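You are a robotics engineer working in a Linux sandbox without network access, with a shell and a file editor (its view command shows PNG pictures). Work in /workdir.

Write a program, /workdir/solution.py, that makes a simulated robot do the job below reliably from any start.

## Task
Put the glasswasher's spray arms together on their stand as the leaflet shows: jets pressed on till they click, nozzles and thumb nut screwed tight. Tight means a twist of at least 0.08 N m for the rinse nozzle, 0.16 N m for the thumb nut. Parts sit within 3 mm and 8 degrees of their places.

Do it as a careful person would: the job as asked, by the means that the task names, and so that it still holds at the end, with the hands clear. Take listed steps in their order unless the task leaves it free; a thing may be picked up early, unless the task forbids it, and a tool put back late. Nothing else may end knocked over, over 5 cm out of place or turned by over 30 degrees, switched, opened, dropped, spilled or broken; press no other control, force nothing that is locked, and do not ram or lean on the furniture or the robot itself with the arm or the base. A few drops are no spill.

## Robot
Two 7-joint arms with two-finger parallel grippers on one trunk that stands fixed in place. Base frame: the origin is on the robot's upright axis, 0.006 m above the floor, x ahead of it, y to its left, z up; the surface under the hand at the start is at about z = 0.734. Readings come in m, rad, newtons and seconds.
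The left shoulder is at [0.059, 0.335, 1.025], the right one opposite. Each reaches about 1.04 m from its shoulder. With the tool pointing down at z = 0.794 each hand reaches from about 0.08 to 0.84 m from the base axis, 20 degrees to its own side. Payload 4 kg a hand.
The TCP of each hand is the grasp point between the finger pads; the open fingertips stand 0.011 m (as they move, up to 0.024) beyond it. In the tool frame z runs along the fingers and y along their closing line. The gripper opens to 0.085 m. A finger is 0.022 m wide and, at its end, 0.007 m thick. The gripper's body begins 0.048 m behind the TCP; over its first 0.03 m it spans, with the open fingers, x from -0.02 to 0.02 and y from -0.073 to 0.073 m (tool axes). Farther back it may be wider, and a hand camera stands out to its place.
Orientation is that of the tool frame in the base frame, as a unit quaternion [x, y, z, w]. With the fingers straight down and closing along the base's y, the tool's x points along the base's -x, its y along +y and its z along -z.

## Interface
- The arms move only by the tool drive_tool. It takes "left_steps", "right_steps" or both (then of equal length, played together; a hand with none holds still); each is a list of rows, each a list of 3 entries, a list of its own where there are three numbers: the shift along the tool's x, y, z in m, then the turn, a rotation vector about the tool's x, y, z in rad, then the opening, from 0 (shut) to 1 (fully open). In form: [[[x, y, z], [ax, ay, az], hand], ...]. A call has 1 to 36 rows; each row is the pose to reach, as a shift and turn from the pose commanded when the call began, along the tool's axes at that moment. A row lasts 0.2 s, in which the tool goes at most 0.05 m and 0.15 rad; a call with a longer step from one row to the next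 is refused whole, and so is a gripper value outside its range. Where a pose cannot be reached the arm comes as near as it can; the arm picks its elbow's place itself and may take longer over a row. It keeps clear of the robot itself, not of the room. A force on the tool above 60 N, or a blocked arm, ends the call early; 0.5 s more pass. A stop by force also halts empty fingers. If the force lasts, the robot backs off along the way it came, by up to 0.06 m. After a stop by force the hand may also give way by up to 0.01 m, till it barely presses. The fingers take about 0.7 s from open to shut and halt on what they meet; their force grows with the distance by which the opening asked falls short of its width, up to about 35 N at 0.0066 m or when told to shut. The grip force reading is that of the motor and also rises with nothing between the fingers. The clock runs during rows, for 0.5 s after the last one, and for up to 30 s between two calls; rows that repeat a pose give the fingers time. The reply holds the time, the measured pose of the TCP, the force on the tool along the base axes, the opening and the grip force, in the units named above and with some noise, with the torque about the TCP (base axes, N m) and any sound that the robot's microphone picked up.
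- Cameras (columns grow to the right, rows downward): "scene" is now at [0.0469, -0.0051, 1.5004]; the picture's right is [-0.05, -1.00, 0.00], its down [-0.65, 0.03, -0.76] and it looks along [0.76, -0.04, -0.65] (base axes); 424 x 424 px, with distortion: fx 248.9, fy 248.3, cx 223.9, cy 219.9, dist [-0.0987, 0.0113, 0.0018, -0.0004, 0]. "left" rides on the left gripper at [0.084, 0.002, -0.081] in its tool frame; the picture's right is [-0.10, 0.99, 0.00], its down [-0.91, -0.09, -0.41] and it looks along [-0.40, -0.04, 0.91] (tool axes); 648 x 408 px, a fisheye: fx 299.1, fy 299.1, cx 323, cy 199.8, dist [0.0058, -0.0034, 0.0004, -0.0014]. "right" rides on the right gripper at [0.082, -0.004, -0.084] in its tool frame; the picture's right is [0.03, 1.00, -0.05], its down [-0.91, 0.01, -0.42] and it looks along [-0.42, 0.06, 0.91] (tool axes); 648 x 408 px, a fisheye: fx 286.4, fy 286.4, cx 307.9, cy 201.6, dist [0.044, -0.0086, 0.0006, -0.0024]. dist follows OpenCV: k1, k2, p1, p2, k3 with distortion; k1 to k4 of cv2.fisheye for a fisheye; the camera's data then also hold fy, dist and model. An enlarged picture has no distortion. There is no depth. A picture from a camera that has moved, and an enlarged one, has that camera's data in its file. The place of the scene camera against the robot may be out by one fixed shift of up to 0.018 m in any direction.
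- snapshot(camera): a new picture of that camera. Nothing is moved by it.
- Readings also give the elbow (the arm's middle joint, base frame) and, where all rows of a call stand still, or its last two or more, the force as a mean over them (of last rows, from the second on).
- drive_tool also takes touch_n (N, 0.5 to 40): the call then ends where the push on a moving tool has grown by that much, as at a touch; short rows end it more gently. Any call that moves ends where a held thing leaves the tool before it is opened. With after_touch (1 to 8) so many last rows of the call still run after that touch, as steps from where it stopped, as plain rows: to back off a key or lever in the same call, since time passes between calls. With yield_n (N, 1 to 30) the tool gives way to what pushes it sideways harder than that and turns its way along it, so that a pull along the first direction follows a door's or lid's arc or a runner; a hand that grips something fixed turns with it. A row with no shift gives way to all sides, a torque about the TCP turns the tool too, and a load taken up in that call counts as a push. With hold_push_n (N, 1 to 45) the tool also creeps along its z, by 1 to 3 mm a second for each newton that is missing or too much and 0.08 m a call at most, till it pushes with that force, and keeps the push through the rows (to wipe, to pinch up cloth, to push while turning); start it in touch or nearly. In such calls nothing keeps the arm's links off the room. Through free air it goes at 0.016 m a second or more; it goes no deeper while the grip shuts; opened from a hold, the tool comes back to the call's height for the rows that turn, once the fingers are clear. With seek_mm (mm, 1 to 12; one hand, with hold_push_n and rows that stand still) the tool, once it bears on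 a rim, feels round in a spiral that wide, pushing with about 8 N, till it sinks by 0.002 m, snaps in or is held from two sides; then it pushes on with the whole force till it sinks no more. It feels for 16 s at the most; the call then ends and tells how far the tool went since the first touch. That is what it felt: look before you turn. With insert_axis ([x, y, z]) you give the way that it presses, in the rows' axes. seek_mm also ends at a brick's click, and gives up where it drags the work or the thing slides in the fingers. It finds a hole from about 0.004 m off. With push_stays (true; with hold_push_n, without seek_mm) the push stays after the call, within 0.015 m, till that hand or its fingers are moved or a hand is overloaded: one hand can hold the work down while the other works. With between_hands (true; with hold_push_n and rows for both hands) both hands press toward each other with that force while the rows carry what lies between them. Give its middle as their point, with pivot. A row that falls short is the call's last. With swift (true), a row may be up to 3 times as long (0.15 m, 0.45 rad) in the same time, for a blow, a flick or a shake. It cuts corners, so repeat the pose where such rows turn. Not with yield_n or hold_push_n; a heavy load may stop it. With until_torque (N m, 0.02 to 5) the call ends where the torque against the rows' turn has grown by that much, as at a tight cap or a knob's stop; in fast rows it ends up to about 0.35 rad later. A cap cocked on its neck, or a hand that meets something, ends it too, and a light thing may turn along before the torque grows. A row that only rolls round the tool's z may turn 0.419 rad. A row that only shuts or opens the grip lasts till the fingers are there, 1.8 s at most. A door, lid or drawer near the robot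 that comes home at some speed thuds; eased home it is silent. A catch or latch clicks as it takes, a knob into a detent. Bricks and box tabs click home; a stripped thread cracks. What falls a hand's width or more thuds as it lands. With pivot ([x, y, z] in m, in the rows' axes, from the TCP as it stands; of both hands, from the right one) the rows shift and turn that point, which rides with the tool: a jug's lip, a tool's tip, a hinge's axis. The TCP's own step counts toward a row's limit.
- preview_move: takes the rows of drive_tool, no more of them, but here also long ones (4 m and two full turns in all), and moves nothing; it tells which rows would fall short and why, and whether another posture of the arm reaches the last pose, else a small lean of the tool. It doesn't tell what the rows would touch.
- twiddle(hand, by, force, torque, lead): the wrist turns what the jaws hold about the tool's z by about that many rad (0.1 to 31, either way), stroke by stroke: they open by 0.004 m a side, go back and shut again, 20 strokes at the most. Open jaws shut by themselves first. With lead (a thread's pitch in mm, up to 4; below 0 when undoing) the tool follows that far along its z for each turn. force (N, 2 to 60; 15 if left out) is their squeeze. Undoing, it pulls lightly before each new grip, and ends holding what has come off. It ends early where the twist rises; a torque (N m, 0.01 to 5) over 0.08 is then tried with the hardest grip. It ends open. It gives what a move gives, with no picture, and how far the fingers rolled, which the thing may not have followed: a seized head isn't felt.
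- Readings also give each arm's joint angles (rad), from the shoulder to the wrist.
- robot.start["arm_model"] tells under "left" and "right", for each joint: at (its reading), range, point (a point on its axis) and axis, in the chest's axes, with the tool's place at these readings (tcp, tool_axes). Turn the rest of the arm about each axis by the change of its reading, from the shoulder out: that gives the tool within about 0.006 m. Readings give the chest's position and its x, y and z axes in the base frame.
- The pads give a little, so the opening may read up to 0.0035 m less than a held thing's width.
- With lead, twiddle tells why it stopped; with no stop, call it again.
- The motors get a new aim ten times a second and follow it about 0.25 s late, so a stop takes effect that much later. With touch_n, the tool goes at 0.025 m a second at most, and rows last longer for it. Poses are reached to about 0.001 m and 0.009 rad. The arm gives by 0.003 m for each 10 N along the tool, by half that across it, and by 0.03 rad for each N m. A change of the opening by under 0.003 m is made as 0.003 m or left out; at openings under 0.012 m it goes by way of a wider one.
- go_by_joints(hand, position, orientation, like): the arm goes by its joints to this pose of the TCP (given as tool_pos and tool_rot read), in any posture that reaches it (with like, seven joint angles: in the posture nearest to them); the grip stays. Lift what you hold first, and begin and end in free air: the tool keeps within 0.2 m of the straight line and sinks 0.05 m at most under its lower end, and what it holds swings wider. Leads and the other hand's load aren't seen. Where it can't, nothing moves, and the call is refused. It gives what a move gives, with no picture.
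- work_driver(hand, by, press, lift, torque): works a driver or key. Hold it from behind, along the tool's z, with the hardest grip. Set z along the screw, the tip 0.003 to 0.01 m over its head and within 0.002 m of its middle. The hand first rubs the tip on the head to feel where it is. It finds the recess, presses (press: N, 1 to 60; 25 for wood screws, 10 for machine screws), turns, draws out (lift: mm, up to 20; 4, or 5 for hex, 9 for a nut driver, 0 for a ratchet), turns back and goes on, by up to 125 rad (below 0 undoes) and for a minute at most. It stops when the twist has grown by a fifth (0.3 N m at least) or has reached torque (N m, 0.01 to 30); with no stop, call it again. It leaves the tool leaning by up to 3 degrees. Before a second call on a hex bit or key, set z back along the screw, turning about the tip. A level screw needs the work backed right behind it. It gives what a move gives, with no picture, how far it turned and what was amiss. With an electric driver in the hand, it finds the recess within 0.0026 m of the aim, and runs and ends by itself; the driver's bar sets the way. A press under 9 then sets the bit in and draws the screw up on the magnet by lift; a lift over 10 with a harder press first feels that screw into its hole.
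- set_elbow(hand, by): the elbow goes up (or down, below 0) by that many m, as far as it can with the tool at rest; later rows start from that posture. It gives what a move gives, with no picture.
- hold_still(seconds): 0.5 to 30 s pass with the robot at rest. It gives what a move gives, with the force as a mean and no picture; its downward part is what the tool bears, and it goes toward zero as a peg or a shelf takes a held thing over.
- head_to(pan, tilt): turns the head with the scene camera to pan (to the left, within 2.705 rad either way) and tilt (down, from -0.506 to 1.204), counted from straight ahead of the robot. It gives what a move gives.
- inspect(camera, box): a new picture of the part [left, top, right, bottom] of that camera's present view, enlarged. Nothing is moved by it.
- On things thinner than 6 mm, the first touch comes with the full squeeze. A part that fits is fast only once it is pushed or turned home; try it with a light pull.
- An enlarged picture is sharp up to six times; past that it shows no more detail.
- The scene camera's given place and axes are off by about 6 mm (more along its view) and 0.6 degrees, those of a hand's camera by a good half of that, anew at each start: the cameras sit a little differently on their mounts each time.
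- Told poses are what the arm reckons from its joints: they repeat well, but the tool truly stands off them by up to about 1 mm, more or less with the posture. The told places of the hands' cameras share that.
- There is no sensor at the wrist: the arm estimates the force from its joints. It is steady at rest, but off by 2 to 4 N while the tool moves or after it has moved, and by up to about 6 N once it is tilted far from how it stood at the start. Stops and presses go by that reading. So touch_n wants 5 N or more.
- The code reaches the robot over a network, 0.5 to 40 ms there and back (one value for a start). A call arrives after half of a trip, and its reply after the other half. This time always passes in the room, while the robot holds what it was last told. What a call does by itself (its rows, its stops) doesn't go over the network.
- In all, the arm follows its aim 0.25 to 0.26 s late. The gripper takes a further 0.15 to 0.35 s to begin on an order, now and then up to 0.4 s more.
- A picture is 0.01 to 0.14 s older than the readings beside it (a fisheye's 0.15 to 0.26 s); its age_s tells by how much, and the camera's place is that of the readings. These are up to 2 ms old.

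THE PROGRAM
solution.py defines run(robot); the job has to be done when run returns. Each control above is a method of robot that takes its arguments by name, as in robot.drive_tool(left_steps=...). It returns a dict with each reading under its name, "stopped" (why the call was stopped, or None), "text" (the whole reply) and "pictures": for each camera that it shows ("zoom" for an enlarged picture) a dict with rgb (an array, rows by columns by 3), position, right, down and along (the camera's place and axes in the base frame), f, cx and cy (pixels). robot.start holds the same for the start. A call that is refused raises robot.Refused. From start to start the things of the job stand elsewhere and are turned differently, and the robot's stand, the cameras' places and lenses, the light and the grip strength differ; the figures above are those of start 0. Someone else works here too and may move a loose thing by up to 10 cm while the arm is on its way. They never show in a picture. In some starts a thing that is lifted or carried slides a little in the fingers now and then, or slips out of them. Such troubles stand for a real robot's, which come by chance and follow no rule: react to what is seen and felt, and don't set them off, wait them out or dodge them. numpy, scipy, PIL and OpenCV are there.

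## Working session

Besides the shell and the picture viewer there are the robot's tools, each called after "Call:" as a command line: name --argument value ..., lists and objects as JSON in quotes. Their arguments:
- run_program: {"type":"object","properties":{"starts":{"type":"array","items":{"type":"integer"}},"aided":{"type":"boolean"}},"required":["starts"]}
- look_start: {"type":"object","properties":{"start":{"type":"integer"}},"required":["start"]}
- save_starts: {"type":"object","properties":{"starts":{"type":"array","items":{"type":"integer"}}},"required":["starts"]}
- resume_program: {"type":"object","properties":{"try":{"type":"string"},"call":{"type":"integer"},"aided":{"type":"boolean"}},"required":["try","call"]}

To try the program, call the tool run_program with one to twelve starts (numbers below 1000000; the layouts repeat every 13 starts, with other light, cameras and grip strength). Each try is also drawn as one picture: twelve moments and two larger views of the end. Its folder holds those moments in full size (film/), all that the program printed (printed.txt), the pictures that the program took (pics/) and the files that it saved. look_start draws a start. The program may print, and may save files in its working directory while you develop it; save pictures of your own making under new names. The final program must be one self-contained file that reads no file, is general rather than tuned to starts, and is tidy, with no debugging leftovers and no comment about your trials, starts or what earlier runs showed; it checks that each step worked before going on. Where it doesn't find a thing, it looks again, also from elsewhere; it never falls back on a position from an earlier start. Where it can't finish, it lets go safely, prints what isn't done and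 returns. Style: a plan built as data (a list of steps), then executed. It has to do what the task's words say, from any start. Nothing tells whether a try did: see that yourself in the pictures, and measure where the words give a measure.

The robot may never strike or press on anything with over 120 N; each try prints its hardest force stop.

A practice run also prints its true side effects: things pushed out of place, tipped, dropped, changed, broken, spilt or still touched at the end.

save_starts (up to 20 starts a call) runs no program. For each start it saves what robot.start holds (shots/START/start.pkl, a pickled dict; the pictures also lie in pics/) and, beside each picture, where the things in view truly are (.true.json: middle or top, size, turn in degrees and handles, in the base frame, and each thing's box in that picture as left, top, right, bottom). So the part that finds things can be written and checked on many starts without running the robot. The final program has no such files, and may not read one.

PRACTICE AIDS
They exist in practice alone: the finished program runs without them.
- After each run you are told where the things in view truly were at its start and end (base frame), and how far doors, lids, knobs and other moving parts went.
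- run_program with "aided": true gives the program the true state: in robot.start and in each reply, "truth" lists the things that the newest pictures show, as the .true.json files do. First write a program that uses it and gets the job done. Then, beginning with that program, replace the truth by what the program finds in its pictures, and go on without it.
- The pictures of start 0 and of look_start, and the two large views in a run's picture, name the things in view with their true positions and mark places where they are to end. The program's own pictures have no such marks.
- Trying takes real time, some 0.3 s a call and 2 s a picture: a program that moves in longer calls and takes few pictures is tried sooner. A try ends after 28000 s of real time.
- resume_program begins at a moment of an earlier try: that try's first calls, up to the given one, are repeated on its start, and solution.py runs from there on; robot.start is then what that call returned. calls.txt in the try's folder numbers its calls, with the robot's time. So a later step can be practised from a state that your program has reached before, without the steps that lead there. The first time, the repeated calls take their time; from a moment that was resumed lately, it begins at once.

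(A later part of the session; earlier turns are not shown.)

```bash
cd /workdir && cat src/a_base.py src/b_shapes.py src/c_kit.py
```

```text
"""Puts a glasswasher's spray arms together on their stand."""
import copy
import itertools
import math
from collections import namedtuple

import cv2
import numpy as np
from scipy.optimize import least_squares
from scipy.spatial.transform import Rotation

MM = 0.001
X, Y, Z = np.eye(3)


class Trouble(Exception):
    """A step did not work out; it may be tried again after a new look."""


# ---------------------------------------------------------------- geometry

def unit(v):
    return v / np.linalg.norm(v, axis=-1, keepdims=True)


def norm(v):
    return np.linalg.norm(v, axis=-1)


def turn(vector):
    return cv2.Rodrigues(np.asarray(vector, float))[0]


def turn_vector(R):
    return Rotation.from_matrix(R).as_rotvec()


def heading(angle):
    return np.array([math.cos(angle), math.sin(angle), 0.0])


def bearing(v):
    return math.atan2(v[1], v[0])


def wrap(angle, period=2 * math.pi):
    return (angle + period / 2) % period - period / 2


class Pose:
    """A rigid placement: axes R (as columns) at the point p."""

    def __init__(self, p=(0, 0, 0), R=None):
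        self.p = np.array(p, float)
        self.R = np.eye(3) if R is None else np.array(R, float)

    def __matmul__(self, other):
        if isinstance(other, Pose):
            return Pose(self.R @ other.p + self.p, self.R @ other.R)
        return np.asarray(other) @ self.R.T + self.p

    def __add__(self, shift):
        return Pose(self.p + shift, self.R)

    @property
    def inverse(self):
        return Pose(-self.R.T @ self.p, self.R.T)

    @property
    def yaw(self):
        return bearing(self.R[:, 0])

    def turned(self, vector, about=None):
        """The pose after a turn in base axes about a point (its own if none is given)."""
        about = self.p if about is None else about
        R = turn(vector)
        return Pose(about + R @ (self.p - about), R @ self.R)


def upright(p, yaw=0.0):
    return Pose(p, turn(yaw * Z))


def tool_axes(yaw, lean=0.0):
    """Tool pointing down, its camera side heading along yaw, the fingers leaning to that side."""
    c, s = math.cos(yaw), math.sin(yaw)
    return np.array([[c, s, 0], [s, -c, 0], [0, 0, -1.0]]) @ turn(lean * Y)


def inside(outline, point):
    """How far a point lies within a level outline; negative outside it."""
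    return cv2.pointPolygonTest(np.float32(outline[:, :2]), (float(point[0]), float(point[1])), True)


def convex(points):
    return points[cv2.convexHull(np.float32(points[:, :2]), returnPoints=False)[:, 0]]


def cheapest(options):
    """The option (cost, ...) of least finite cost, or None."""
    return min((option for option in options if math.isfinite(option[0])), key=lambda option: option[0], default=None)


def grid(half, step):
    """Level offsets that cover a square."""
    ticks = np.arange(-round(half / step), round(half / step) + 1) * step
    return np.array([(x, y, 0.0) for x in ticks for y in ticks])


# ---------------------------------------------------------------- shapes

PLANES = 14


class Shape:
    """What a thing looks like and what room it takes, in its own frame.

    edges: point, tangent and the normals of the two faces that meet there
    posts: foot, head and radius of round walls, whose outline depends on the view
    hulls: convex solids as planes (normal, offset)
    skin:  points on the surface with their normals
    """

    def __init__(self, edges=(), posts=(), hulls=(), skin=()):
        self.edges = np.reshape(edges, (-1, 4, 3))
        self.posts = list(posts)
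        self.hulls = np.reshape(hulls, (-1, PLANES, 4))
        self.skin = np.reshape(skin, (-1, 2, 3))

    def __add__(self, other):
        return Shape(np.vstack([self.edges, other.edges]), self.posts + other.posts,
                     np.vstack([self.hulls, other.hulls]), np.vstack([self.skin, other.skin]))

    def at(self, pose, scale=1.0):
        edges, skin = self.edges @ pose.R.T, self.skin @ pose.R.T
        edges[:, 0] = edges[:, 0] * scale + pose.p
        skin[:, 0] = skin[:, 0] * scale + pose.p
        normals = self.hulls[..., :3] @ pose.R.T
        offsets = self.hulls[..., 3] * scale + normals @ pose.p
        posts = [(pose @ (a * scale), pose @ (b * scale), r * scale) for a, b, r in self.posts]
        return Shape(edges, posts, np.dstack([normals, offsets]), skin)

    def near(self, point, radius):
        """The shape with only those edges that lie near a point."""
        return Shape(self.edges[norm(self.edges[:, 0] - point) < radius],
                     [post for post in self.posts if norm(post[1] - point) < radius], self.hulls)

    def crossings(self, points, ways, margin=0.0):
        """Where lines from the points along their ways enter and leave each hull."""
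        normals, offsets = self.hulls[..., :3], self.hulls[..., 3:]
        rate = normals @ ways.T + 1e-12
        share = (offsets + margin - normals @ points.T) / rate
        return np.where(rate < 0, share, -np.inf).max(axis=1), np.where(rate > 0, share, np.inf).min(axis=1)

    def hides(self, points, eye):
        """Which points cannot be seen from the eye because a hull is in the way."""
        enter, leave = self.crossings(points, eye - points)
        return (enter.clip(min=0) < leave.clip(max=1)).any(axis=0)

    def rise(self, points, up, margin):
        """How far the shape has to go up to pass over the points."""
        enter, leave = self.crossings(points, -up[None], margin)
        return float(leave[enter < leave].max(initial=0.0))

    def distance(self, points):
        """A lower bound of the distance to the nearest of the points."""
        if not len(points):
            return math.inf
        return (self.hulls[..., :3] @ points.T - self.hulls[..., 3:]).max(axis=1).min()

    def outline(self, eye):
        """Points and tangents of the edges that show from the eye."""
        sight = unit(eye - self.edges[:, 0])
        facing = np.einsum('nkj,nj->nk', self.edges[:, 2:], sight).max(axis=1) > 0.06
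        lines = [self.edges[facing, :2]]
        for foot, head, radius in self.posts:
            axis = unit(head - foot)
            out = eye - foot - axis * ((eye - foot) @ axis)
            if norm(out) < 1.5 * radius:
                continue
            cosine = radius / norm(out)
            shown = norm(head - foot) * norm(out) / norm(eye - foot)
            count = int(np.clip(shown / (1.5 * MM), 1, 14))
            middles = foot + np.outer((np.arange(count) + 0.5) / count, head - foot)
            for side in (-1, 1):
                way = cosine * unit(out) + side * math.sqrt(1 - cosine ** 2) * np.cross(axis, unit(out))
                lines.append(np.stack([middles + radius * way, np.tile(axis, (count, 1))], axis=1))
        lines = np.vstack(lines)
        lines = lines[~self.hides(lines[:, 0], eye)]
        return lines[:, 0], lines[:, 1]

    def face(self, eye):
        """Points of the skin that show well from the eye."""
        points, normals = self.skin[:, 0], self.skin[:, 1]
        points = points[(unit(eye - points) * normals).sum(axis=1) > 0.6]
        return points[~self.hides(points, eye)]


def rows(*columns):
    return np.stack(np.broadcast_arrays(*columns), axis=1)


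def hull(corners, low, high, shrink=0.0):
    """Planes of an upright prism over a convex, counter-clockwise outline."""
    normals = unit(np.cross(np.roll(corners, -1, axis=0) - corners, Z))
    planes = np.c_[normals, (normals * corners).sum(axis=1)].tolist() + [[0, 0, -1, -low]]
    planes += [[0, 0, 1, high]] * (PLANES - len(planes))
    return np.array(planes, float) - [0, 0, 0, shrink]


def spokes(count):
    return np.array([heading(a) for a in np.arange(count) * 2 * math.pi / count])


def rim_edges(points, out, low, high, bevel):
    """The edges round an upright wall whose upper rim is bevelled."""
    along, slope = np.cross(Z, out), unit(out + Z)
    edges = [rows(points + low * Z, along, out, -Z)]
    if bevel:
        edges.append(rows(points + (high - bevel) * Z, along, out, slope))
        out_at_top = slope
    else:
        out_at_top = out
    edges.append(rows(points - bevel * out + high * Z, along, out_at_top, Z))
    return np.vstack(edges)


def ring(radius, height, facing=1, x=0.0):
    """A circle drawn on a level face. Lengths here and in post and bar are in mm."""
    out = spokes(int(np.clip(4 * radius, 16, 40)))
    return Shape(rows(radius * out + [x, 0, height], np.cross(Z, out), facing * Z, facing * Z))


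def post(radius, low, high, bevel=0.0, bore=0.0, x=0.0):
    out = spokes(int(np.clip(4 * radius, 20, 44)))
    middle, few = x * X, spokes(12)
    face = (radius - bevel + bore) / 2 * few + middle
    skin = [rows(face + high * Z, Z), rows(face + low * Z, -Z)]
    for z in np.linspace(low + 1, high - 1, int((high - low) / 7) + 2):
        skin.append(rows(radius * few + middle + z * Z, few))
    shape = Shape(rim_edges(radius * out + middle, out, low, high, bevel),
                  [(middle + low * Z, middle + (high - bevel) * Z, radius)],
                  hull(radius * few + middle, low, high - bevel, 0.1), np.vstack(skin))
    return shape + ring(bore, high, 1, x) + ring(bore, low, -1, x) if bore else shape


def bar(outline, low, high, bevel=0.0, step=5.0):
    corners = np.array([(x, y, 0.0) for x, y in outline])
    points, out = [], []
    for a, b in zip(corners, np.roll(corners, -1, axis=0)):
        count = max(4, int(norm(b - a) / step))
        points += [a + (b - a) * (i + 0.5) / count for i in range(count)]
        out += [unit(np.cross(b - a, Z))] * count
    points, out = np.array(points), np.array(out)
    skin = [rows(points - 4 * out + high * Z, Z), rows(points - 4 * out + low * Z, -Z),
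            rows(points + (high - 2) * Z, out), rows(points + (low + 2) * Z, out)]
    return Shape(rim_edges(points, out, low, high, bevel), [], hull(corners, low, high - bevel, 0.1),
                 np.vstack(skin)[::2])


def rectangle(half_x, half_y):
    return [(half_x, -half_y), (half_x, half_y), (-half_x, half_y), (-half_x, -half_y)]


def block(xs, ys, zs):
    corners = np.array([(xs[1], ys[0], 0.0), (xs[1], ys[1], 0), (xs[0], ys[1], 0), (xs[0], ys[0], 0)])
    return Shape(hulls=hull(corners, *zs), skin=rows(list(itertools.product(xs, ys, zs)), Z))


# ---------------------------------------------------------------- the kit and the hand

BORE, SPINDLE_TIP = 7.3, 136
PEGS, PEG_FOOT, PEG_TIP = (120, 65, -65, -120), 18, 27
STUDS, STUD_FOOT, STUD_TIP = (95, -95), 14, 22


class Kind:
    """A sort of part: a round core and, for the arms and the stand, a body that gives it a direction."""

    def __init__(self, name, colour, count, radius, height, core, body, size):
        self.name, self.colour, self.count, self.round = name, colour, count, body is None
        self.radius, self.height = radius * size, height * size
        self.core = core.at(Pose(), size)
        self.shape = self.core if self.round else (core + body).at(Pose(), size)


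def pin(foot, tip, x=0.0):
    return post(3.8, foot, tip, 0.8, x=x)


def make_kit(size):
    """The kinds of part by name. Their proportions are in mm; size is the length of one such mm."""
    blade = [(132.4, -12), (139.8, -5.7), (139.8, 5.7), (132.4, 12), (0, 15)]
    wash = bar(blade + [(-x, -y) for x, y in blade], 1, 16.8)
    rinse = bar(rectangle(116.8, 6.2), 0.5, 12.6)
    spindle = post(21, 12, 20, 1) + post(7, 20, 124, 1.2) + post(4, 124, SPINDLE_TIP, 1)
    spout = ring(4.9, 16) + ring(3.1, 21) + ring(1, 21) + Shape(hulls=post(3.4, 16, 20.5).hulls)
    kinds = [
        ('stand', None, 1, 7, SPINDLE_TIP, spindle, bar(rectangle(75, 60), 0, 12, 0.8)),
        ('wash arm', 'blue', 1, 25, 24, post(25, 0, 24, 0.6, BORE),
         sum((pin(PEG_FOOT, PEG_TIP, x) for x in PEGS), wash)),
        ('rinse arm', 'steel', 1, 18, 20, post(18, 0, 20, 0.6, BORE),
         sum((pin(STUD_FOOT, STUD_TIP, x) for x in STUDS), rinse)),
        ('bush', 'white', 2, 16, 14, post(16, 0, 14, 0.6, BORE), None),
        ('sleeve', 'black', 1, 12.5, 30, post(12.5, 0, 30, 0.6, BORE), None),
        ('nut', 'black', 1, 17, 20, post(16.9, 0, 20, 0.9) + ring(4.3, 0, -1), None),
        ('jet', 'yellow', 4, 9, 18, post(9, 0, 18, 1) + ring(2, 18) + ring(4, 0, -1), None),
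        ('nozzle', 'brass', 2, 10.4, 21, post(10.3, 0, 16, 0.9) + spout + ring(4, 0, -1), None),
    ]
    return {kind[0]: Kind(*kind, size) for kind in kinds}


FULL_GAP, PAD_HALF, FINGER_LINK = 85 * MM, 11 * MM, 57.2 * MM


def fingertip(gap):
    """How far the fingertips stand beyond the TCP at an opening."""
    return 24.3 * MM - FINGER_LINK + math.sqrt(FINGER_LINK ** 2 - (gap / 2 - 5 * MM) ** 2)


def finger_shape(gap):
    half, tip = gap / 2 / MM, fingertip(gap) / MM
    shape = block((-20, 20), (-63 - half / 4, 63 + half / 4), (-95, -48))
    for side in (-1, 1):
        for width, inner, outer, zs in ((11, half, half + 7.5, (tip - 20, tip)),
                                        (13.5, half, half + 16, (tip - 38, tip - 18)),
                                        (19.5, min(half, 14), half + 32, (-48, tip - 38))):
            shape += block((-width, width), sorted((side * inner, side * outer)), zs)
    return shape.at(Pose(), MM)


def wrist_shape(camera):
    x, y, z = camera / MM
    blocks = [((-30, 30), (-40, 40), (-105, -88)), ((-38, 38), (-38, 38), (-150, -105)),
              ((-55, -28), (-25, 25), (-124, -89)), ((38, x + 20), (y - 25, y + 25), (-125, z + 2)),
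              ((-46, 82), (-46, 46), (-175, -147)), ((-46, 46), (-50, 50), (-350, -175))]
    return sum((block(*b) for b in blocks), Shape()).at(Pose(), MM)


def grip_pose(width, lean, lowest=3 * MM):
    """The tool round an upright axis through the origin, its lowest corner at the given height."""
    axes = tool_axes(0, lean)
    tip = np.array([8 * MM * math.sin(lean), 0, lowest + PAD_HALF * abs(math.sin(lean))])
    return Pose(tip - fingertip(width) * axes[:, 2], axes)


class Thing:
    """A part or the stand. It lies loose, or rides on a parent: another thing or an arm."""

    def __init__(self, kind, pose):
        self.kind, self.local, self.parent, self.seat = kind, pose, None, None

    @property
    def pose(self):
        return self.parent.pose @ self.local if self.parent else self.local

    @pose.setter
    def pose(self, pose):
        self.local = self.parent.pose.inverse @ pose if self.parent else pose

    @property
    def points(self):
        return self.pose @ self.kind.shape.skin[:, 0]

    @property
    def middle(self):
        return self.pose @ (self.kind.height / 2 * Z)

    def attach(self, parent, pose=None):
        pose = pose or self.pose
        self.parent = parent
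        self.pose = pose

    def rides_on(self, other):
        return self is other or (isinstance(self.parent, Thing) and self.parent.rides_on(other))
```

```bash
cd /workdir && cat src/d_vision.py
```

```text
# ---------------------------------------------------------------- seeing

class Lens:
    """Maps points in a camera's axes (right, down, along) to pixels."""

    def __init__(self, picture):
        self.model, self.dist = picture.get('model'), picture.get('dist')
        self.focus = np.array([picture['f'], picture.get('fy', picture['f'])])
        self.centre = np.array([picture['cx'], picture['cy']])
        self.size = np.array(picture['rgb'].shape[1::-1])

    def pixels(self, points):
        flat = points[..., :2] / np.maximum(points[..., 2:], 0.25 * norm(points[..., :2])[..., None] + 1e-9)
        k, r = self.dist, norm(flat)[..., None] + 1e-12
        if self.model == 'fisheye':
            t = np.arctan(r)
            flat = flat / r * t * (1 + t ** 2 * (k[0] + t ** 2 * (k[1] + t ** 2 * (k[2] + t ** 2 * k[3]))))
        elif k is not None:
            skew = np.array([k[3], k[2]])
            r2 = np.minimum(r, 1.6) ** 2
            flat = flat * (1 + r2 * (k[0] + r2 * (k[1] + r2 * k[4])) + 2 * (flat @ skew)[..., None]) + r2 * skew
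        return flat * self.focus + self.centre


def camera_pose(picture):
    axes = np.column_stack([picture['right'], picture['down'], picture['along']])
    return Pose(picture['position'], Rotation.from_matrix(axes).as_matrix())


def sample(image, pixels):
    """Values of an image at an array (rows, columns, 2) of pixel places."""
    return cv2.remap(image, pixels.astype(np.float32), None, cv2.INTER_LINEAR, borderMode=cv2.BORDER_CONSTANT)


def ramp(value, low, high):
    return np.clip((value - low) / (high - low), 0, 1)


class View:
    """A picture with the pose it was taken from; the blind is what hides things in it."""

    def __init__(self, picture, pose, blind=None):
        self.lens, self.pose, self.blind = Lens(picture), pose, blind or Shape()
        self.rgb = cv2.GaussianBlur(np.asarray(picture['rgb'], np.float32), (0, 0), 0.8)
        tone = 16 * np.sqrt(self.rgb + 8)
        self.dx = cv2.Sobel(tone, cv2.CV_32F, 1, 0, scale=0.125)
        self.dy = cv2.Sobel(tone, cv2.CV_32F, 0, 1, scale=0.125)
        self.grain = max(0.5, float(np.median(np.sqrt((self.dx ** 2 + self.dy ** 2).sum(axis=2)))))
        self.maps = {}

    def behind(self, shape):
        """The same picture with one more shape known to be in the way."""
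        view = copy.copy(self)
        view.blind = self.blind + Shape(hulls=shape.hulls)
        return view

    def pixels(self, points):
        return self.lens.pixels((points - self.pose.p) @ self.pose.R)

    def pixels_per_metre(self, point):
        across = unit(np.cross(point - self.pose.p, self.pose.R[:, 1]))
        return float(norm(self.pixels(point + MM * across) - self.pixels(point))) / MM

    def shows(self, points):
        local = (points - self.pose.p) @ self.pose.R
        pixels = self.lens.pixels(local)
        framed = ((pixels > 3) & (pixels < self.lens.size - 4)).all(axis=1) & (local[:, 2] > 0.53 * norm(local))
        return framed & ~self.blind.hides(points, self.pose.p)

    def trace(self, shape, pose):
        """The shape's edges in the picture: points, pixels, pixel normals, pixel motion per metre."""
        points, tangents = shape.outline(pose.inverse @ self.pose.p)
        points, tangents = pose @ points, tangents @ pose.R.T
        shown = self.shows(points)
        points, tangents = points[shown], tangents[shown]
        pixels, motion = self.motion(points)
        along = unit(np.einsum('nij,nj->ni', motion, tangents) + 1e-9)
        return points, pixels, along[:, ::-1] * [1, -1], motion

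    def motion(self, points):
        pixels = self.pixels(points)
        return pixels, np.stack([self.pixels(points + 1e-5 * axis) - pixels for axis in (X, Y, Z)], axis=2) / 1e-5

    def edge_field(self, blur):
        """Edge direction as a doubled-angle vector, of length one where the edge is clear."""
        blur = max(1, round(blur))
        if blur not in self.maps:
            xx, yy, xy = ((a * b).sum(axis=2) for a, b in ((self.dx, self.dx), (self.dy, self.dy), (self.dx, self.dy)))
            field = np.dstack([xx - yy, 2 * xy]) / (xx + yy + (3 * self.grain) ** 2)[..., None]
            self.maps[blur] = cv2.GaussianBlur(field, (0, 0), blur) * math.hypot(1, blur / 2)
        return self.maps[blur]

    def nearest_edges(self, pixels, normals, spread):
        """For each pixel, the offset along its normal of the likeliest edge, and how likely it is."""
        reach = int(2.5 * spread) + 4
        steps = np.arange(-reach, reach + 1.0)
        tangents = normals[:, ::-1] * [1, -1]
        line = pixels[:, None] + steps[:, None] * normals[:, None]
        dx, dy = (sum(sample(d, line + t * tangents[:, None]) for t in (-1.5, 0, 1.5)) / 3 for d in (self.dx, self.dy))
        across = norm(dx * normals[:, None, :1] + dy * normals[:, None, 1:])
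        aligned = across ** 2 / ((dx ** 2 + dy ** 2).sum(axis=2) + 1e-9)
        before, here, after = across[:, 2:-4], across[:, 3:-3], across[:, 4:-2]
        peak = (here >= before) & (here > after)
        offset = steps[3:-3] + peak * (before - after) / np.minimum(2 * (before - 2 * here + after), -1e-6)
        sharp = (here - np.minimum(across[:, :-6], across[:, 6:])).clip(min=0) ** 2
        clear = peak * sharp / (sharp + (2 * self.grain) ** 2) * aligned[:, 3:-3] ** 6
        likely = clear * np.exp(-0.5 * (offset / spread) ** 2)
        best = (np.arange(len(pixels)), (likely * here ** 0.15).argmax(axis=1))
        return offset[best], likely[best]

    def colour(self, name):
        """How well each pixel goes with a colour, from 0 to 1."""
        if name not in self.maps:
            r, g, b = np.moveaxis(np.log(self.rgb + 6), 2, 0)
            grey = ramp(np.maximum(abs(r - g), abs(g - b)), 0.45, 0.28)
            light = g - np.median(g)
            self.maps[name] = {
                'green': lambda: ramp(g - r, 0.15, 0.3) * ramp(g - b, -0.05, 0.05),
                'blue': lambda: ramp(b - r, 0.25, 0.45) * ramp(b - g, 0.08, 0.2),
                'yellow': lambda: ramp(r - b, 0.3, 0.55) * ramp(r - g, 0.4, 0.25) * ramp(r - g, -0.3, -0.15),
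                'brass': lambda: ramp(r - b, 0.15, 0.45) * ramp(r - g, -0.15, 0.0),
                'white': lambda: grey * ramp(light, -0.6, -0.2),
                'steel': lambda: grey * ramp(light, -1.2, -0.7),
                'black': lambda: grey * ramp(g, math.log(130), math.log(90)),
            }[name]().astype(np.float32)
        return self.maps[name]


def match(view, shape, pose, spread=0.35 * MM):
    """The share of the shape's edges that the picture bears out."""
    points, pixels, normals, _ = view.trace(shape, pose)
    if len(points) < 8:
        return 0.0
    spread = max(0.9, spread * view.pixels_per_metre(points.mean(axis=0)))
    return float(view.nearest_edges(pixels, normals, spread)[1].sum() / max(len(points), 24))


def paint(view, shape, pose, colour):
    """The share of the shape's face that has the colour."""
    points = pose @ shape.face(pose.inverse @ view.pose.p)
    points = points[view.shows(points)]
    return float(sample(view.colour(colour), view.pixels(points)[None]).mean()) if len(points) else 0.0


def fit(views, shape, pose, slack, spreads=(1.2, 0.6, 0.3)):
    """Pulls a pose on to the pictures' edges.

    slack: how far it is expected to be out along and about its own axes.
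    spreads: how far off, in mm, edges are looked for in each round.
    """
    slack = np.maximum(np.asarray(slack, float), 1e-7)
    start, change = pose, np.zeros(6)
    for spread in np.repeat(spreads, 3):
        weight, pull = np.diag(slack ** -2), -change / slack ** 2
        for view in views:
            points, pixels, normals, motion = view.trace(shape, pose)
            if len(points) < 8:
                continue
            density = view.pixels_per_metre(points.mean(axis=0))
            offset, likely = view.nearest_edges(pixels, normals, max(0.9, spread * MM * density))
            rate = np.einsum('ni,nij->nj', normals, motion)
            rate = np.c_[rate @ start.R, np.cross(points - pose.p, rate) @ start.R]
            trust = likely * min(1, 60 / len(points)) / max(0.5, 0.6 * spread * MM * density) ** 2
            weight += rate.T @ (rate * trust[:, None])
            pull += rate.T @ (offset * trust)
        change += np.linalg.solve(weight, pull)
        pose = start @ Pose(change[:3], turn(change[3:]))
    return pose


def sweep(view, shape, pose, shifts, step, colour=None):
    """Rough scores of a shape at many shifts of one pose."""
    points, pixels, normals, motion = view.trace(shape, pose)
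    if len(points) < 8:
        return np.zeros(len(shifts))
    some = np.unique(np.linspace(0, len(points) - 1, 90).astype(int))
    pixels, normals, motion = pixels[some], normals[some], motion[some]
    field = view.edge_field(0.5 * step * view.pixels_per_metre(points.mean(axis=0)))
    found = sample(field, pixels + (motion @ shifts.T).transpose(2, 0, 1))
    wanted = np.c_[normals[:, 0] ** 2 - normals[:, 1] ** 2, 2 * normals[:, 0] * normals[:, 1]]
    scores = found.reshape(len(shifts), -1) @ wanted.ravel() / max(len(some), 30)
    if colour:
        points = pose @ shape.face(pose.inverse @ view.pose.p)
        pixels, motion = view.motion(points[view.shows(points)])
        if len(pixels):
            scores *= 0.2 + 0.8 * sample(view.colour(colour), pixels + (motion @ shifts.T).transpose(2, 0, 1)).mean(axis=1)
    return scores


def search(views, shape, poses, shifts, step, slack, colour=None, keep=4, apart=0.0):
    """The best fits among all shifts of the poses, begun that far apart, as (score, pose), best first."""
    rough = []
    for pose in poses:
        scores = sum(sweep(view, shape, pose, shifts, step, colour) for view in views)
        for _ in range(3 if len(poses) > keep else keep):
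            best = scores.argmax()
            rough.append((scores[best], pose + shifts[best]))
            scores[norm(shifts - shifts[best]) < max(apart, 2.5 * step)] = -1
    probe = shape.edges[::max(1, len(shape.edges) // 7), 0]
    starts = []
    for _, pose in sorted(rough, key=lambda entry: -entry[0]):
        if all(norm(pose @ probe - other @ probe).max() > max(apart, 2.4 * step) for other in starts):
            starts.append(pose)
        if len(starts) == keep:
            break
    found = []
    for pose in starts:
        pose = fit(views, shape, pose, slack, (0.8 * step / MM, 0.6, 0.3))
        score = np.mean([match(view, shape, pose) * (0.2 + 0.8 * paint(view, shape, pose, colour) if colour else 1)
                         for view in views])
        found.append((float(score), pose))
    return sorted(found, key=lambda entry: -entry[0])
```

```bash
cd /workdir && cat src/e_arm.py
```

```text
# ---------------------------------------------------------------- the arms

WRIST_TO_TCP, REACH, ELBOW_IN = 0.309, 0.722, 0.15


class Link:
    """Calls the robot and keeps its newest readings."""

    def __init__(self, robot):
        self.robot, self.readings = robot, robot.start

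    def call(self, control, **arguments):
        try:
            reply = getattr(self.robot, control)(**arguments)
        except self.robot.Refused as refusal:
            raise Trouble(f'{control} was refused: {refusal}') from refusal
        if 't' in reply:
            self.readings = reply
        return reply


class Arm:
    """One arm with its gripper and its camera."""

    def __init__(self, link, side):
        self.link, self.side = link, side
        start = link.robot.start
        model, chest = start['arm_model'][side], Pose(start['chest position'], np.transpose(start['chest axes']))
        self.rest, self.limits = np.array(model['at']), np.array(model['range'])
        self.joint_points, self.joint_axes = chest @ model['point'], unit(np.array(model['axis'])) @ chest.R.T
        self.rest_pose = chest @ Pose(model['tcp'], np.transpose(model['tool_axes']))
        self.shoulder = np.r_[self.joint_points[0, :2], self.joint_points[1, 2]]
        picture = start['pictures'].get(side) or link.call('snapshot', camera=side)['pictures'][side]
        self.lens, self.mount = Lens(picture), self.pose.inverse @ camera_pose(picture)
        self.wrist = wrist_shape(self.mount.p)
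        self.mount_error, self.calibrated = Pose(), False
        self.opening, self.held, self.parked = FULL_GAP, None, False

    def reading(self, name):
        return np.array(self.link.readings[f'{self.side}_{name}'])

    @property
    def pose(self):
        return Pose(self.reading('tool_pos'), Rotation.from_quat(self.reading('tool_rot')).as_matrix())

    @property
    def gap(self):
        return float(self.reading('finger_gap'))

    @property
    def camera(self):
        return self.mount @ self.mount_error

    def body(self, gap=None):
        """The hand with what it holds, in the tool's frame."""
        shape = finger_shape(self.gap if gap is None else gap) + self.wrist
        return shape + self.held.kind.shape.at(self.held.local) if self.held else shape

    def bearing(self, point):
        return bearing(point - self.shoulder)

    def twist(self, pose):
        """How far the camera is turned from the side of the hand that faces away from the shoulder."""
        return wrap(math.atan2(pose.R[0, 1], -pose.R[1, 1]) - self.bearing(pose.p))

    def stretch(self, pose):
        return float(norm(pose @ (-WRIST_TO_TCP * Z) - self.shoulder))

    def within_reach(self, pose):
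        """The pose, drawn level toward the shoulder if the arm is too short for it."""
        wrist = pose @ (-WRIST_TO_TCP * Z) - self.shoulder
        excess = norm(wrist[:2]) - math.sqrt((REACH + 4 * MM) ** 2 - wrist[2] ** 2)
        return pose + -max(excess, 0) * heading(bearing(wrist))

    def forward(self, angles):
        moved, points, axes = Pose(), [], []
        for point, axis, change in zip(self.joint_points, self.joint_axes, angles - self.rest):
            points.append(moved @ point)
            axes.append(moved.R @ axis)
            moved = moved.turned(axes[-1] * change, points[-1])
        return moved @ self.rest_pose, np.array(points), np.array(axes)

    def posture(self, pose):
        """Joint angles for a pose with the elbow up and a little inward, or None."""
        sense = self.joint_axes[0, 2]
        angles = np.array([sense * self.bearing(pose @ (-WRIST_TO_TCP * Z)), 0.7, ELBOW_IN, 1.0, 0, 1.2,
                           sense * self.twist(pose)])
        free = [0, 1, 3, 4, 5, 6]
        for _ in range(50):
            now, points, axes = self.forward(angles)
            miss = np.r_[pose.p - now.p, turn_vector(pose.R @ now.R.T)]
            if abs(miss).max() < 3e-4:
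                return angles
            rates = np.vstack([np.cross(axes, now.p - points).T, axes.T])[:, free]
            change = rates.T @ np.linalg.solve(rates @ rates.T + 1e-4 * np.eye(6), miss)
            angles[free] += change * min(1, 0.3 / abs(change).max())
            angles = np.clip(angles, self.limits[:, 0] + 0.08, self.limits[:, 1] - 0.08)
        return None

    def line(self, start, goal, step=25 * MM, angle=0.1):
        """Poses from start (left out) to goal; the hand turns the way that does not wind up the wrist."""
        spin = self.twist(goal) - self.twist(start) + wrap(self.bearing(goal.p) - self.bearing(start.p))
        if abs(wrap(spin)) < 0.5:
            spin = wrap(spin)
        tilt = turn_vector(turn(-spin * Z) @ goal.R @ start.R.T)
        count = math.ceil(max(1, norm(goal.p - start.p) / step, (abs(spin) + norm(tilt)) / angle))
        return [Pose(start.p + t * (goal.p - start.p), turn(t * spin * Z) @ turn(t * tilt) @ start.R)
                for t in np.arange(1, count + 1) / count]

    def drive(self, poses, **stops):
        """Goes through the poses, one a row, and returns the last reply."""
        base = self.pose
        for first in range(0, len(poses), 36):
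            steps = [base.inverse @ pose for pose in poses[first:first + 36]]
            steps = [[step.p.tolist(), turn_vector(step.R).tolist(), self.opening / FULL_GAP] for step in steps]
            reply = self.link.call('drive_tool', **{f'{self.side}_steps': steps}, **stops)
            if self.held and self.gap < 1.2 * self.held.kind.radius:
                raise Trouble(f'the {self.held.kind.name} is no longer between the fingers')
            if reply['stopped']:
                break
            base = poses[first:first + 36][-1]
        return reply

    def follow(self, poses):
        """Goes through free air and comes to rest."""
        stopped = self.drive(poses + poses[-1:])['stopped']
        if stopped:
            raise Trouble(f'the {self.side} arm was stopped: {stopped}')

    def glide(self, goal, step=25 * MM, angle=0.1):
        self.follow(self.line(self.pose, goal, step, angle))

    def lift(self, height, step=15 * MM):
        self.follow([self.within_reach(pose) for pose in self.line(self.pose, self.pose + height * Z, step)])

    def feel(self, goal, force=7, step=1.5 * MM):
        """Goes slowly toward a pose; tells whether a touch ended the move."""
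        return bool(self.drive(self.line(self.pose, goal, step), touch_n=force)['stopped'])

    def jump(self, goal):
        """Goes to a pose by the joints, which also sets the elbow right; tells whether it did."""
        angles = self.posture(goal)
        if angles is None:
            return False
        try:
            self.link.call('go_by_joints', hand=self.side, position=goal.p.tolist(),
                           orientation=Rotation.from_matrix(goal.R).as_quat().tolist(), like=angles.tolist())
        except Trouble:
            return False
        return True

    def open(self, gap):
        self.opening = float(np.clip(gap, 0, FULL_GAP))
        self.drive([self.pose] * 2)

    def shut_on(self, width):
        self.open(0)
        if not 0.94 * width - 3.5 * MM < self.gap < width + 2.5 * MM:
            raise Trouble(f'the fingers shut to {self.gap / MM:.0f} mm on something {width / MM:.0f} mm wide')

    def look(self, points=None):
        """An enlarged picture of the points, or the camera's whole view."""
        if points is None:
            picture = self.link.call('snapshot', camera=self.side)['pictures'][self.side]
        else:
            pixels = np.clip(self.lens.pixels((self.pose @ self.camera).inverse @ points), 0, self.lens.size)
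            low, high = pixels.min(axis=0), pixels.max(axis=0)
            half = int(np.clip((high - low).max() / 2 + 14, 54, self.lens.size.min() / 2))
            u, v = np.clip((low + high) / 2, half, self.lens.size - half).astype(int).tolist()
            box = [u - half, v - half, u + half, v + half]
            picture = self.link.call('inspect', camera=self.side, box=box)['pictures']['zoom']
        return View(picture, camera_pose(picture) @ self.mount_error, finger_shape(self.gap).at(self.pose))
```

```bash
cd /workdir && cat src/f_bench.py
```

```text
# ---------------------------------------------------------------- what is known of the bench

TABLE_GUESS, TRAY_FLOOR, TRAY_RIM = 0.74, 4 * MM, 15 * MM
TILE, FINE = 42 * MM, 1.5 * MM
NO_SHIFT = np.zeros((1, 3))
SEEN, STAND_SEEN, ARM_SEEN = 0.3, 0.33, 0.22


def tray_outlines(views, height, centre, half):
    """Corners of the green patches of a tray's size on a level plane, the most tray-like first."""
    step = 3 * MM
    points = np.r_[centre[:2], height] + grid(half, step)
    side = math.isqrt(len(points))
    green = np.zeros((side, side), np.float32)
    for view in views:
        green = np.maximum(green, sample(view.colour('green'), view.pixels(points).reshape(side, side, 2)))
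    mask = cv2.morphologyEx(np.uint8(green > 0.5), cv2.MORPH_OPEN, np.ones((3, 3)))
    mask = cv2.morphologyEx(mask, cv2.MORPH_CLOSE, np.ones((15, 15)))
    outlines = []
    for contour in cv2.findContours(mask, cv2.RETR_EXTERNAL, cv2.CHAIN_APPROX_NONE)[0]:
        if 0.02 < cv2.contourArea(contour) * step ** 2 < 0.2:
            corners = cv2.boxPoints(cv2.minAreaRect(contour))[:, ::-1] * step + points[0, :2]
            outlines.append(np.c_[corners, [height] * 4])
    return sorted(outlines, key=lambda outline: norm(outline.mean(axis=0)[:2] - centre[:2]))


class Bench:
    """The table, the trays, the stand and the parts, as far as they have been seen."""

    def __init__(self):
        self.table, self.size, self.measured = TABLE_GUESS, MM, False
        self.kit = make_kit(self.size)
        self.trays, self.loose, self.fitted = [], [], {}
        self.stand_began = None

    @property
    def stand(self):
        return self.fitted['stand']

    @property
    def things(self):
        return self.loose + list(self.fitted.values())

    @property
    def overhead(self):
        """A height of the TCP at which the hand passes over all the work."""
        return self.table + 0.22

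    def floor(self, point):
        """The point of the table or of a tray under a point."""
        in_tray = any(inside(tray, point) > 0 for tray in self.trays)
        return np.r_[point[:2], self.table + TRAY_FLOOR * in_tray]

    def obstacles(self, *left_out):
        """Points on everything that a hand could meet."""
        points = [thing.points for thing in self.things if thing not in left_out]
        for tray in self.trays:
            for a, b in zip(tray, np.roll(tray, 1, axis=0)):
                points.append(np.linspace(a, b, 45) * [1, 1, 0] + (self.table + TRAY_RIM) * Z)
        return np.vstack(points + [np.empty((0, 3))])

    def assembly(self, *left_out):
        """The stand with what is on it, in the base frame."""
        return sum((thing.kind.shape.at(thing.pose) for thing in self.fitted.values() if thing not in left_out), Shape())

    def point(self, seat, height):
        """A point on the axis of a seat."""
        return self.fitted[seat.on].pose @ (np.array([seat.x, 0, height]) * self.size)

    def missing(self):
        names = [thing.kind.name for thing in self.things]
        return [kind for kind in self.kit.values() if kind.colour and names.count(kind.name) < kind.count]

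    def candidates(self, views, core, shape, colour, centre, half, keep):
        """Fits of an upright thing anywhere in a square of the bench, best first."""
        poses = [Pose(self.floor(centre + shift)) for shift in grid(half, TILE)]
        slack = [2 * MM, 2 * MM, 0.5 * MM if self.measured else 6 * MM, 0, 0]
        found = search(views, core, poses, grid(TILE / 2, FINE), FINE, slack + [0], colour, keep, 10 * MM)
        if shape is not core:
            yaws = np.arange(0, math.pi, 0.025)
            found = [search(views, shape, [upright(pose.p, yaw) for yaw in yaws], NO_SHIFT, 2 * FINE,
                            slack + [0.03], colour, 2)[0] for _, pose in found]
        return sorted(found, key=lambda entry: -entry[0])

    def take_stock(self, view, centre, half):
        """Looks for the missing parts in a picture."""
        view = view.behind(self.assembly())
        found = [(score, Thing(kind, pose)) for kind in self.missing()
                 for score, pose in self.candidates([view], kind.core, kind.shape, kind.colour, centre, half, kind.count + 3)]
        for score, thing in sorted(found, key=lambda entry: -entry[0]):
            taken = any(other.kind.shape.distance(other.pose.inverse @ thing.middle[None]) < 5 * MM for other in self.things)
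            if score > SEEN and not taken and thing.kind in self.missing():
                self.loose.append(thing)

    def check_loose(self, part, view):
        """Makes sure from close by that a loose part lies where it was seen."""
        kind = part.kind
        slack = [2 * MM, 2 * MM, 0.4 * MM, 0, 0, 0 if kind.round else 0.03]
        score, pose = search([view], kind.shape, [part.pose], grid(6 * MM, MM), MM, slack, kind.colour, 2)[0]
        if score < SEEN:
            self.loose.remove(part)
            raise Trouble(f'the {kind.name} is not where it was seen')
        part.pose = pose

    def check_held(self, part, view):
        """Finds how a part lies in the fingers."""
        kind, pose = part.kind, part.pose
        shifts = grid(6 * MM, MM)[:, [0, 2, 1]] @ pose.R.T
        poses = [pose.turned(pitch * pose.R[:, 1], part.middle) for pitch in (0, -0.12, 0.12)]
        yaw = 0 if kind.round else 0.05
        kept = fit([view], kind.shape, pose, [MM, 0.5 * MM, 0.3 * MM, 0.003, 0.01, yaw])
        kept_score = match(view, kind.shape, kept)
        score, slid = search([view], kind.shape, poses, shifts, MM, [3 * MM, 0.5 * MM, 3 * MM, 0.01, 0.1, yaw])[0]
        if max(score, kept_score) < SEEN:
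            raise Trouble(f'the {kind.name} cannot be made out in the fingers')
        part.pose = slid if score > kept_score + 0.04 else kept

    def stack(self):
        """The round things on the spindle, in the stand's frame."""
        return sum((thing.kind.core.at(Pose(thing.local.p)) for thing in self.fitted.values()
                    if thing.parent and thing.parent is self.stand), Shape())

    def find_stand(self, views, centre, half):
        """Looks for the stand in a square of the bench; tells whether it is there."""
        kind, stack = self.kit['stand'], self.stack()
        score, pose = self.candidates(views, kind.core + stack, kind.shape + stack, None, centre, half, 5)[0]
        if score > STAND_SEEN:
            stand = self.fitted.setdefault('stand', Thing(kind, pose))
            stand.pose = upright(pose.p, stand.pose.yaw + wrap(pose.yaw - stand.pose.yaw, math.pi))
            self.stand_began = self.stand_began or pose
        return score > STAND_SEEN

    def track(self, views):
        """Brings the poses of the stand and of the arms on it up to date."""
        stand = self.stand
        shape = stand.kind.shape + self.stack()
        on_axis = [thing for thing in self.fitted.values() if thing is stand or (thing.parent is stand and thing.kind.round)]
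        past_arms = [view.behind(self.assembly(*on_axis)) for view in views]
        poses = [stand.pose.turned(yaw * Z) for yaw in np.linspace(-0.2, 0.2, 11)]
        score, pose = search(past_arms, shape, poses, grid(8 * MM, 2 * MM), 2 * MM, [3 * MM, 3 * MM, 0.2 * MM, 0, 0, 0.03], keep=2)[0]
        if score > STAND_SEEN:
            stand.pose = pose
        elif not self.find_stand(views, stand.pose.p, 0.13):
            raise Trouble('the stand is not where it was seen')
        for arm in self.fitted.values():
            if arm.parent is stand and not arm.kind.round:
                self.track_arm(arm, views)

    def track_arm(self, arm, views):
        riders = [thing for thing in self.fitted.values() if thing.parent is arm]
        shape = sum((thing.kind.shape.at(thing.local) for thing in riders), arm.kind.shape)
        shape.skin = arm.kind.shape.skin
        views = [view.behind(self.assembly(arm, *riders)) for view in views]
        foot, middle = self.stand.pose @ (arm.seat.z * self.size * Z), arm.kind.height / 2 * Z
        for swing in (0.15, math.pi / 2):
            poses = [upright(foot + middle, arm.pose.yaw + yaw) @ Pose(R=turn(tilt * Y)) @ Pose(-middle)
                     for yaw in np.arange(-swing, swing, 0.025) for tilt in (-0.06, 0, 0.06)]
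            slack = [0.5 * MM, 0.5 * MM, 0.5 * MM, 0.02, 0.04, 0.03]
            score, pose = search(views, shape, poses, NO_SHIFT, 2 * FINE, slack, arm.kind.colour, 3)[0]
            if score > ARM_SEEN:
                arm.pose = pose
                return
        raise Trouble(f'the {arm.kind.name} cannot be made out on the stand')

    def sight(self, thing, point, views):
        """The place of a point of a fitted thing, from the edges next to it."""
        views = [view.behind(self.assembly(thing)) for view in views]
        local = thing.pose.inverse @ point
        return fit(views, thing.kind.shape.near(local, 28 * MM), thing.pose, [MM, MM, MM, 0, 0, 0], (0.7, 0.3)) @ local

    def height_on(self, seat, views, travel):
        """How far over its seat a part is seen on the seat's axis, or None if it is not there."""
        kind, parent = self.kit[seat.kind], self.fitted[seat.on]
        riders = [thing for thing in self.fitted.values() if thing.rides_on(self.fitted.get(seat.name))]
        views = [view.behind(self.assembly(*riders)) for view in views]
        home = Pose(self.point(seat, seat.z), parent.pose.R)
        poses = [home @ Pose(height * Z) for height in np.arange(0, travel + MM, 2 * MM)]
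        score, pose = search(views, kind.core, poses, grid(MM, MM), MM, [0.4 * MM, 0.4 * MM, 2 * MM, 0.02, 0.02, 0], kind.colour, 3)[0]
        return (home.inverse @ pose.p)[2] if score > SEEN else None
```

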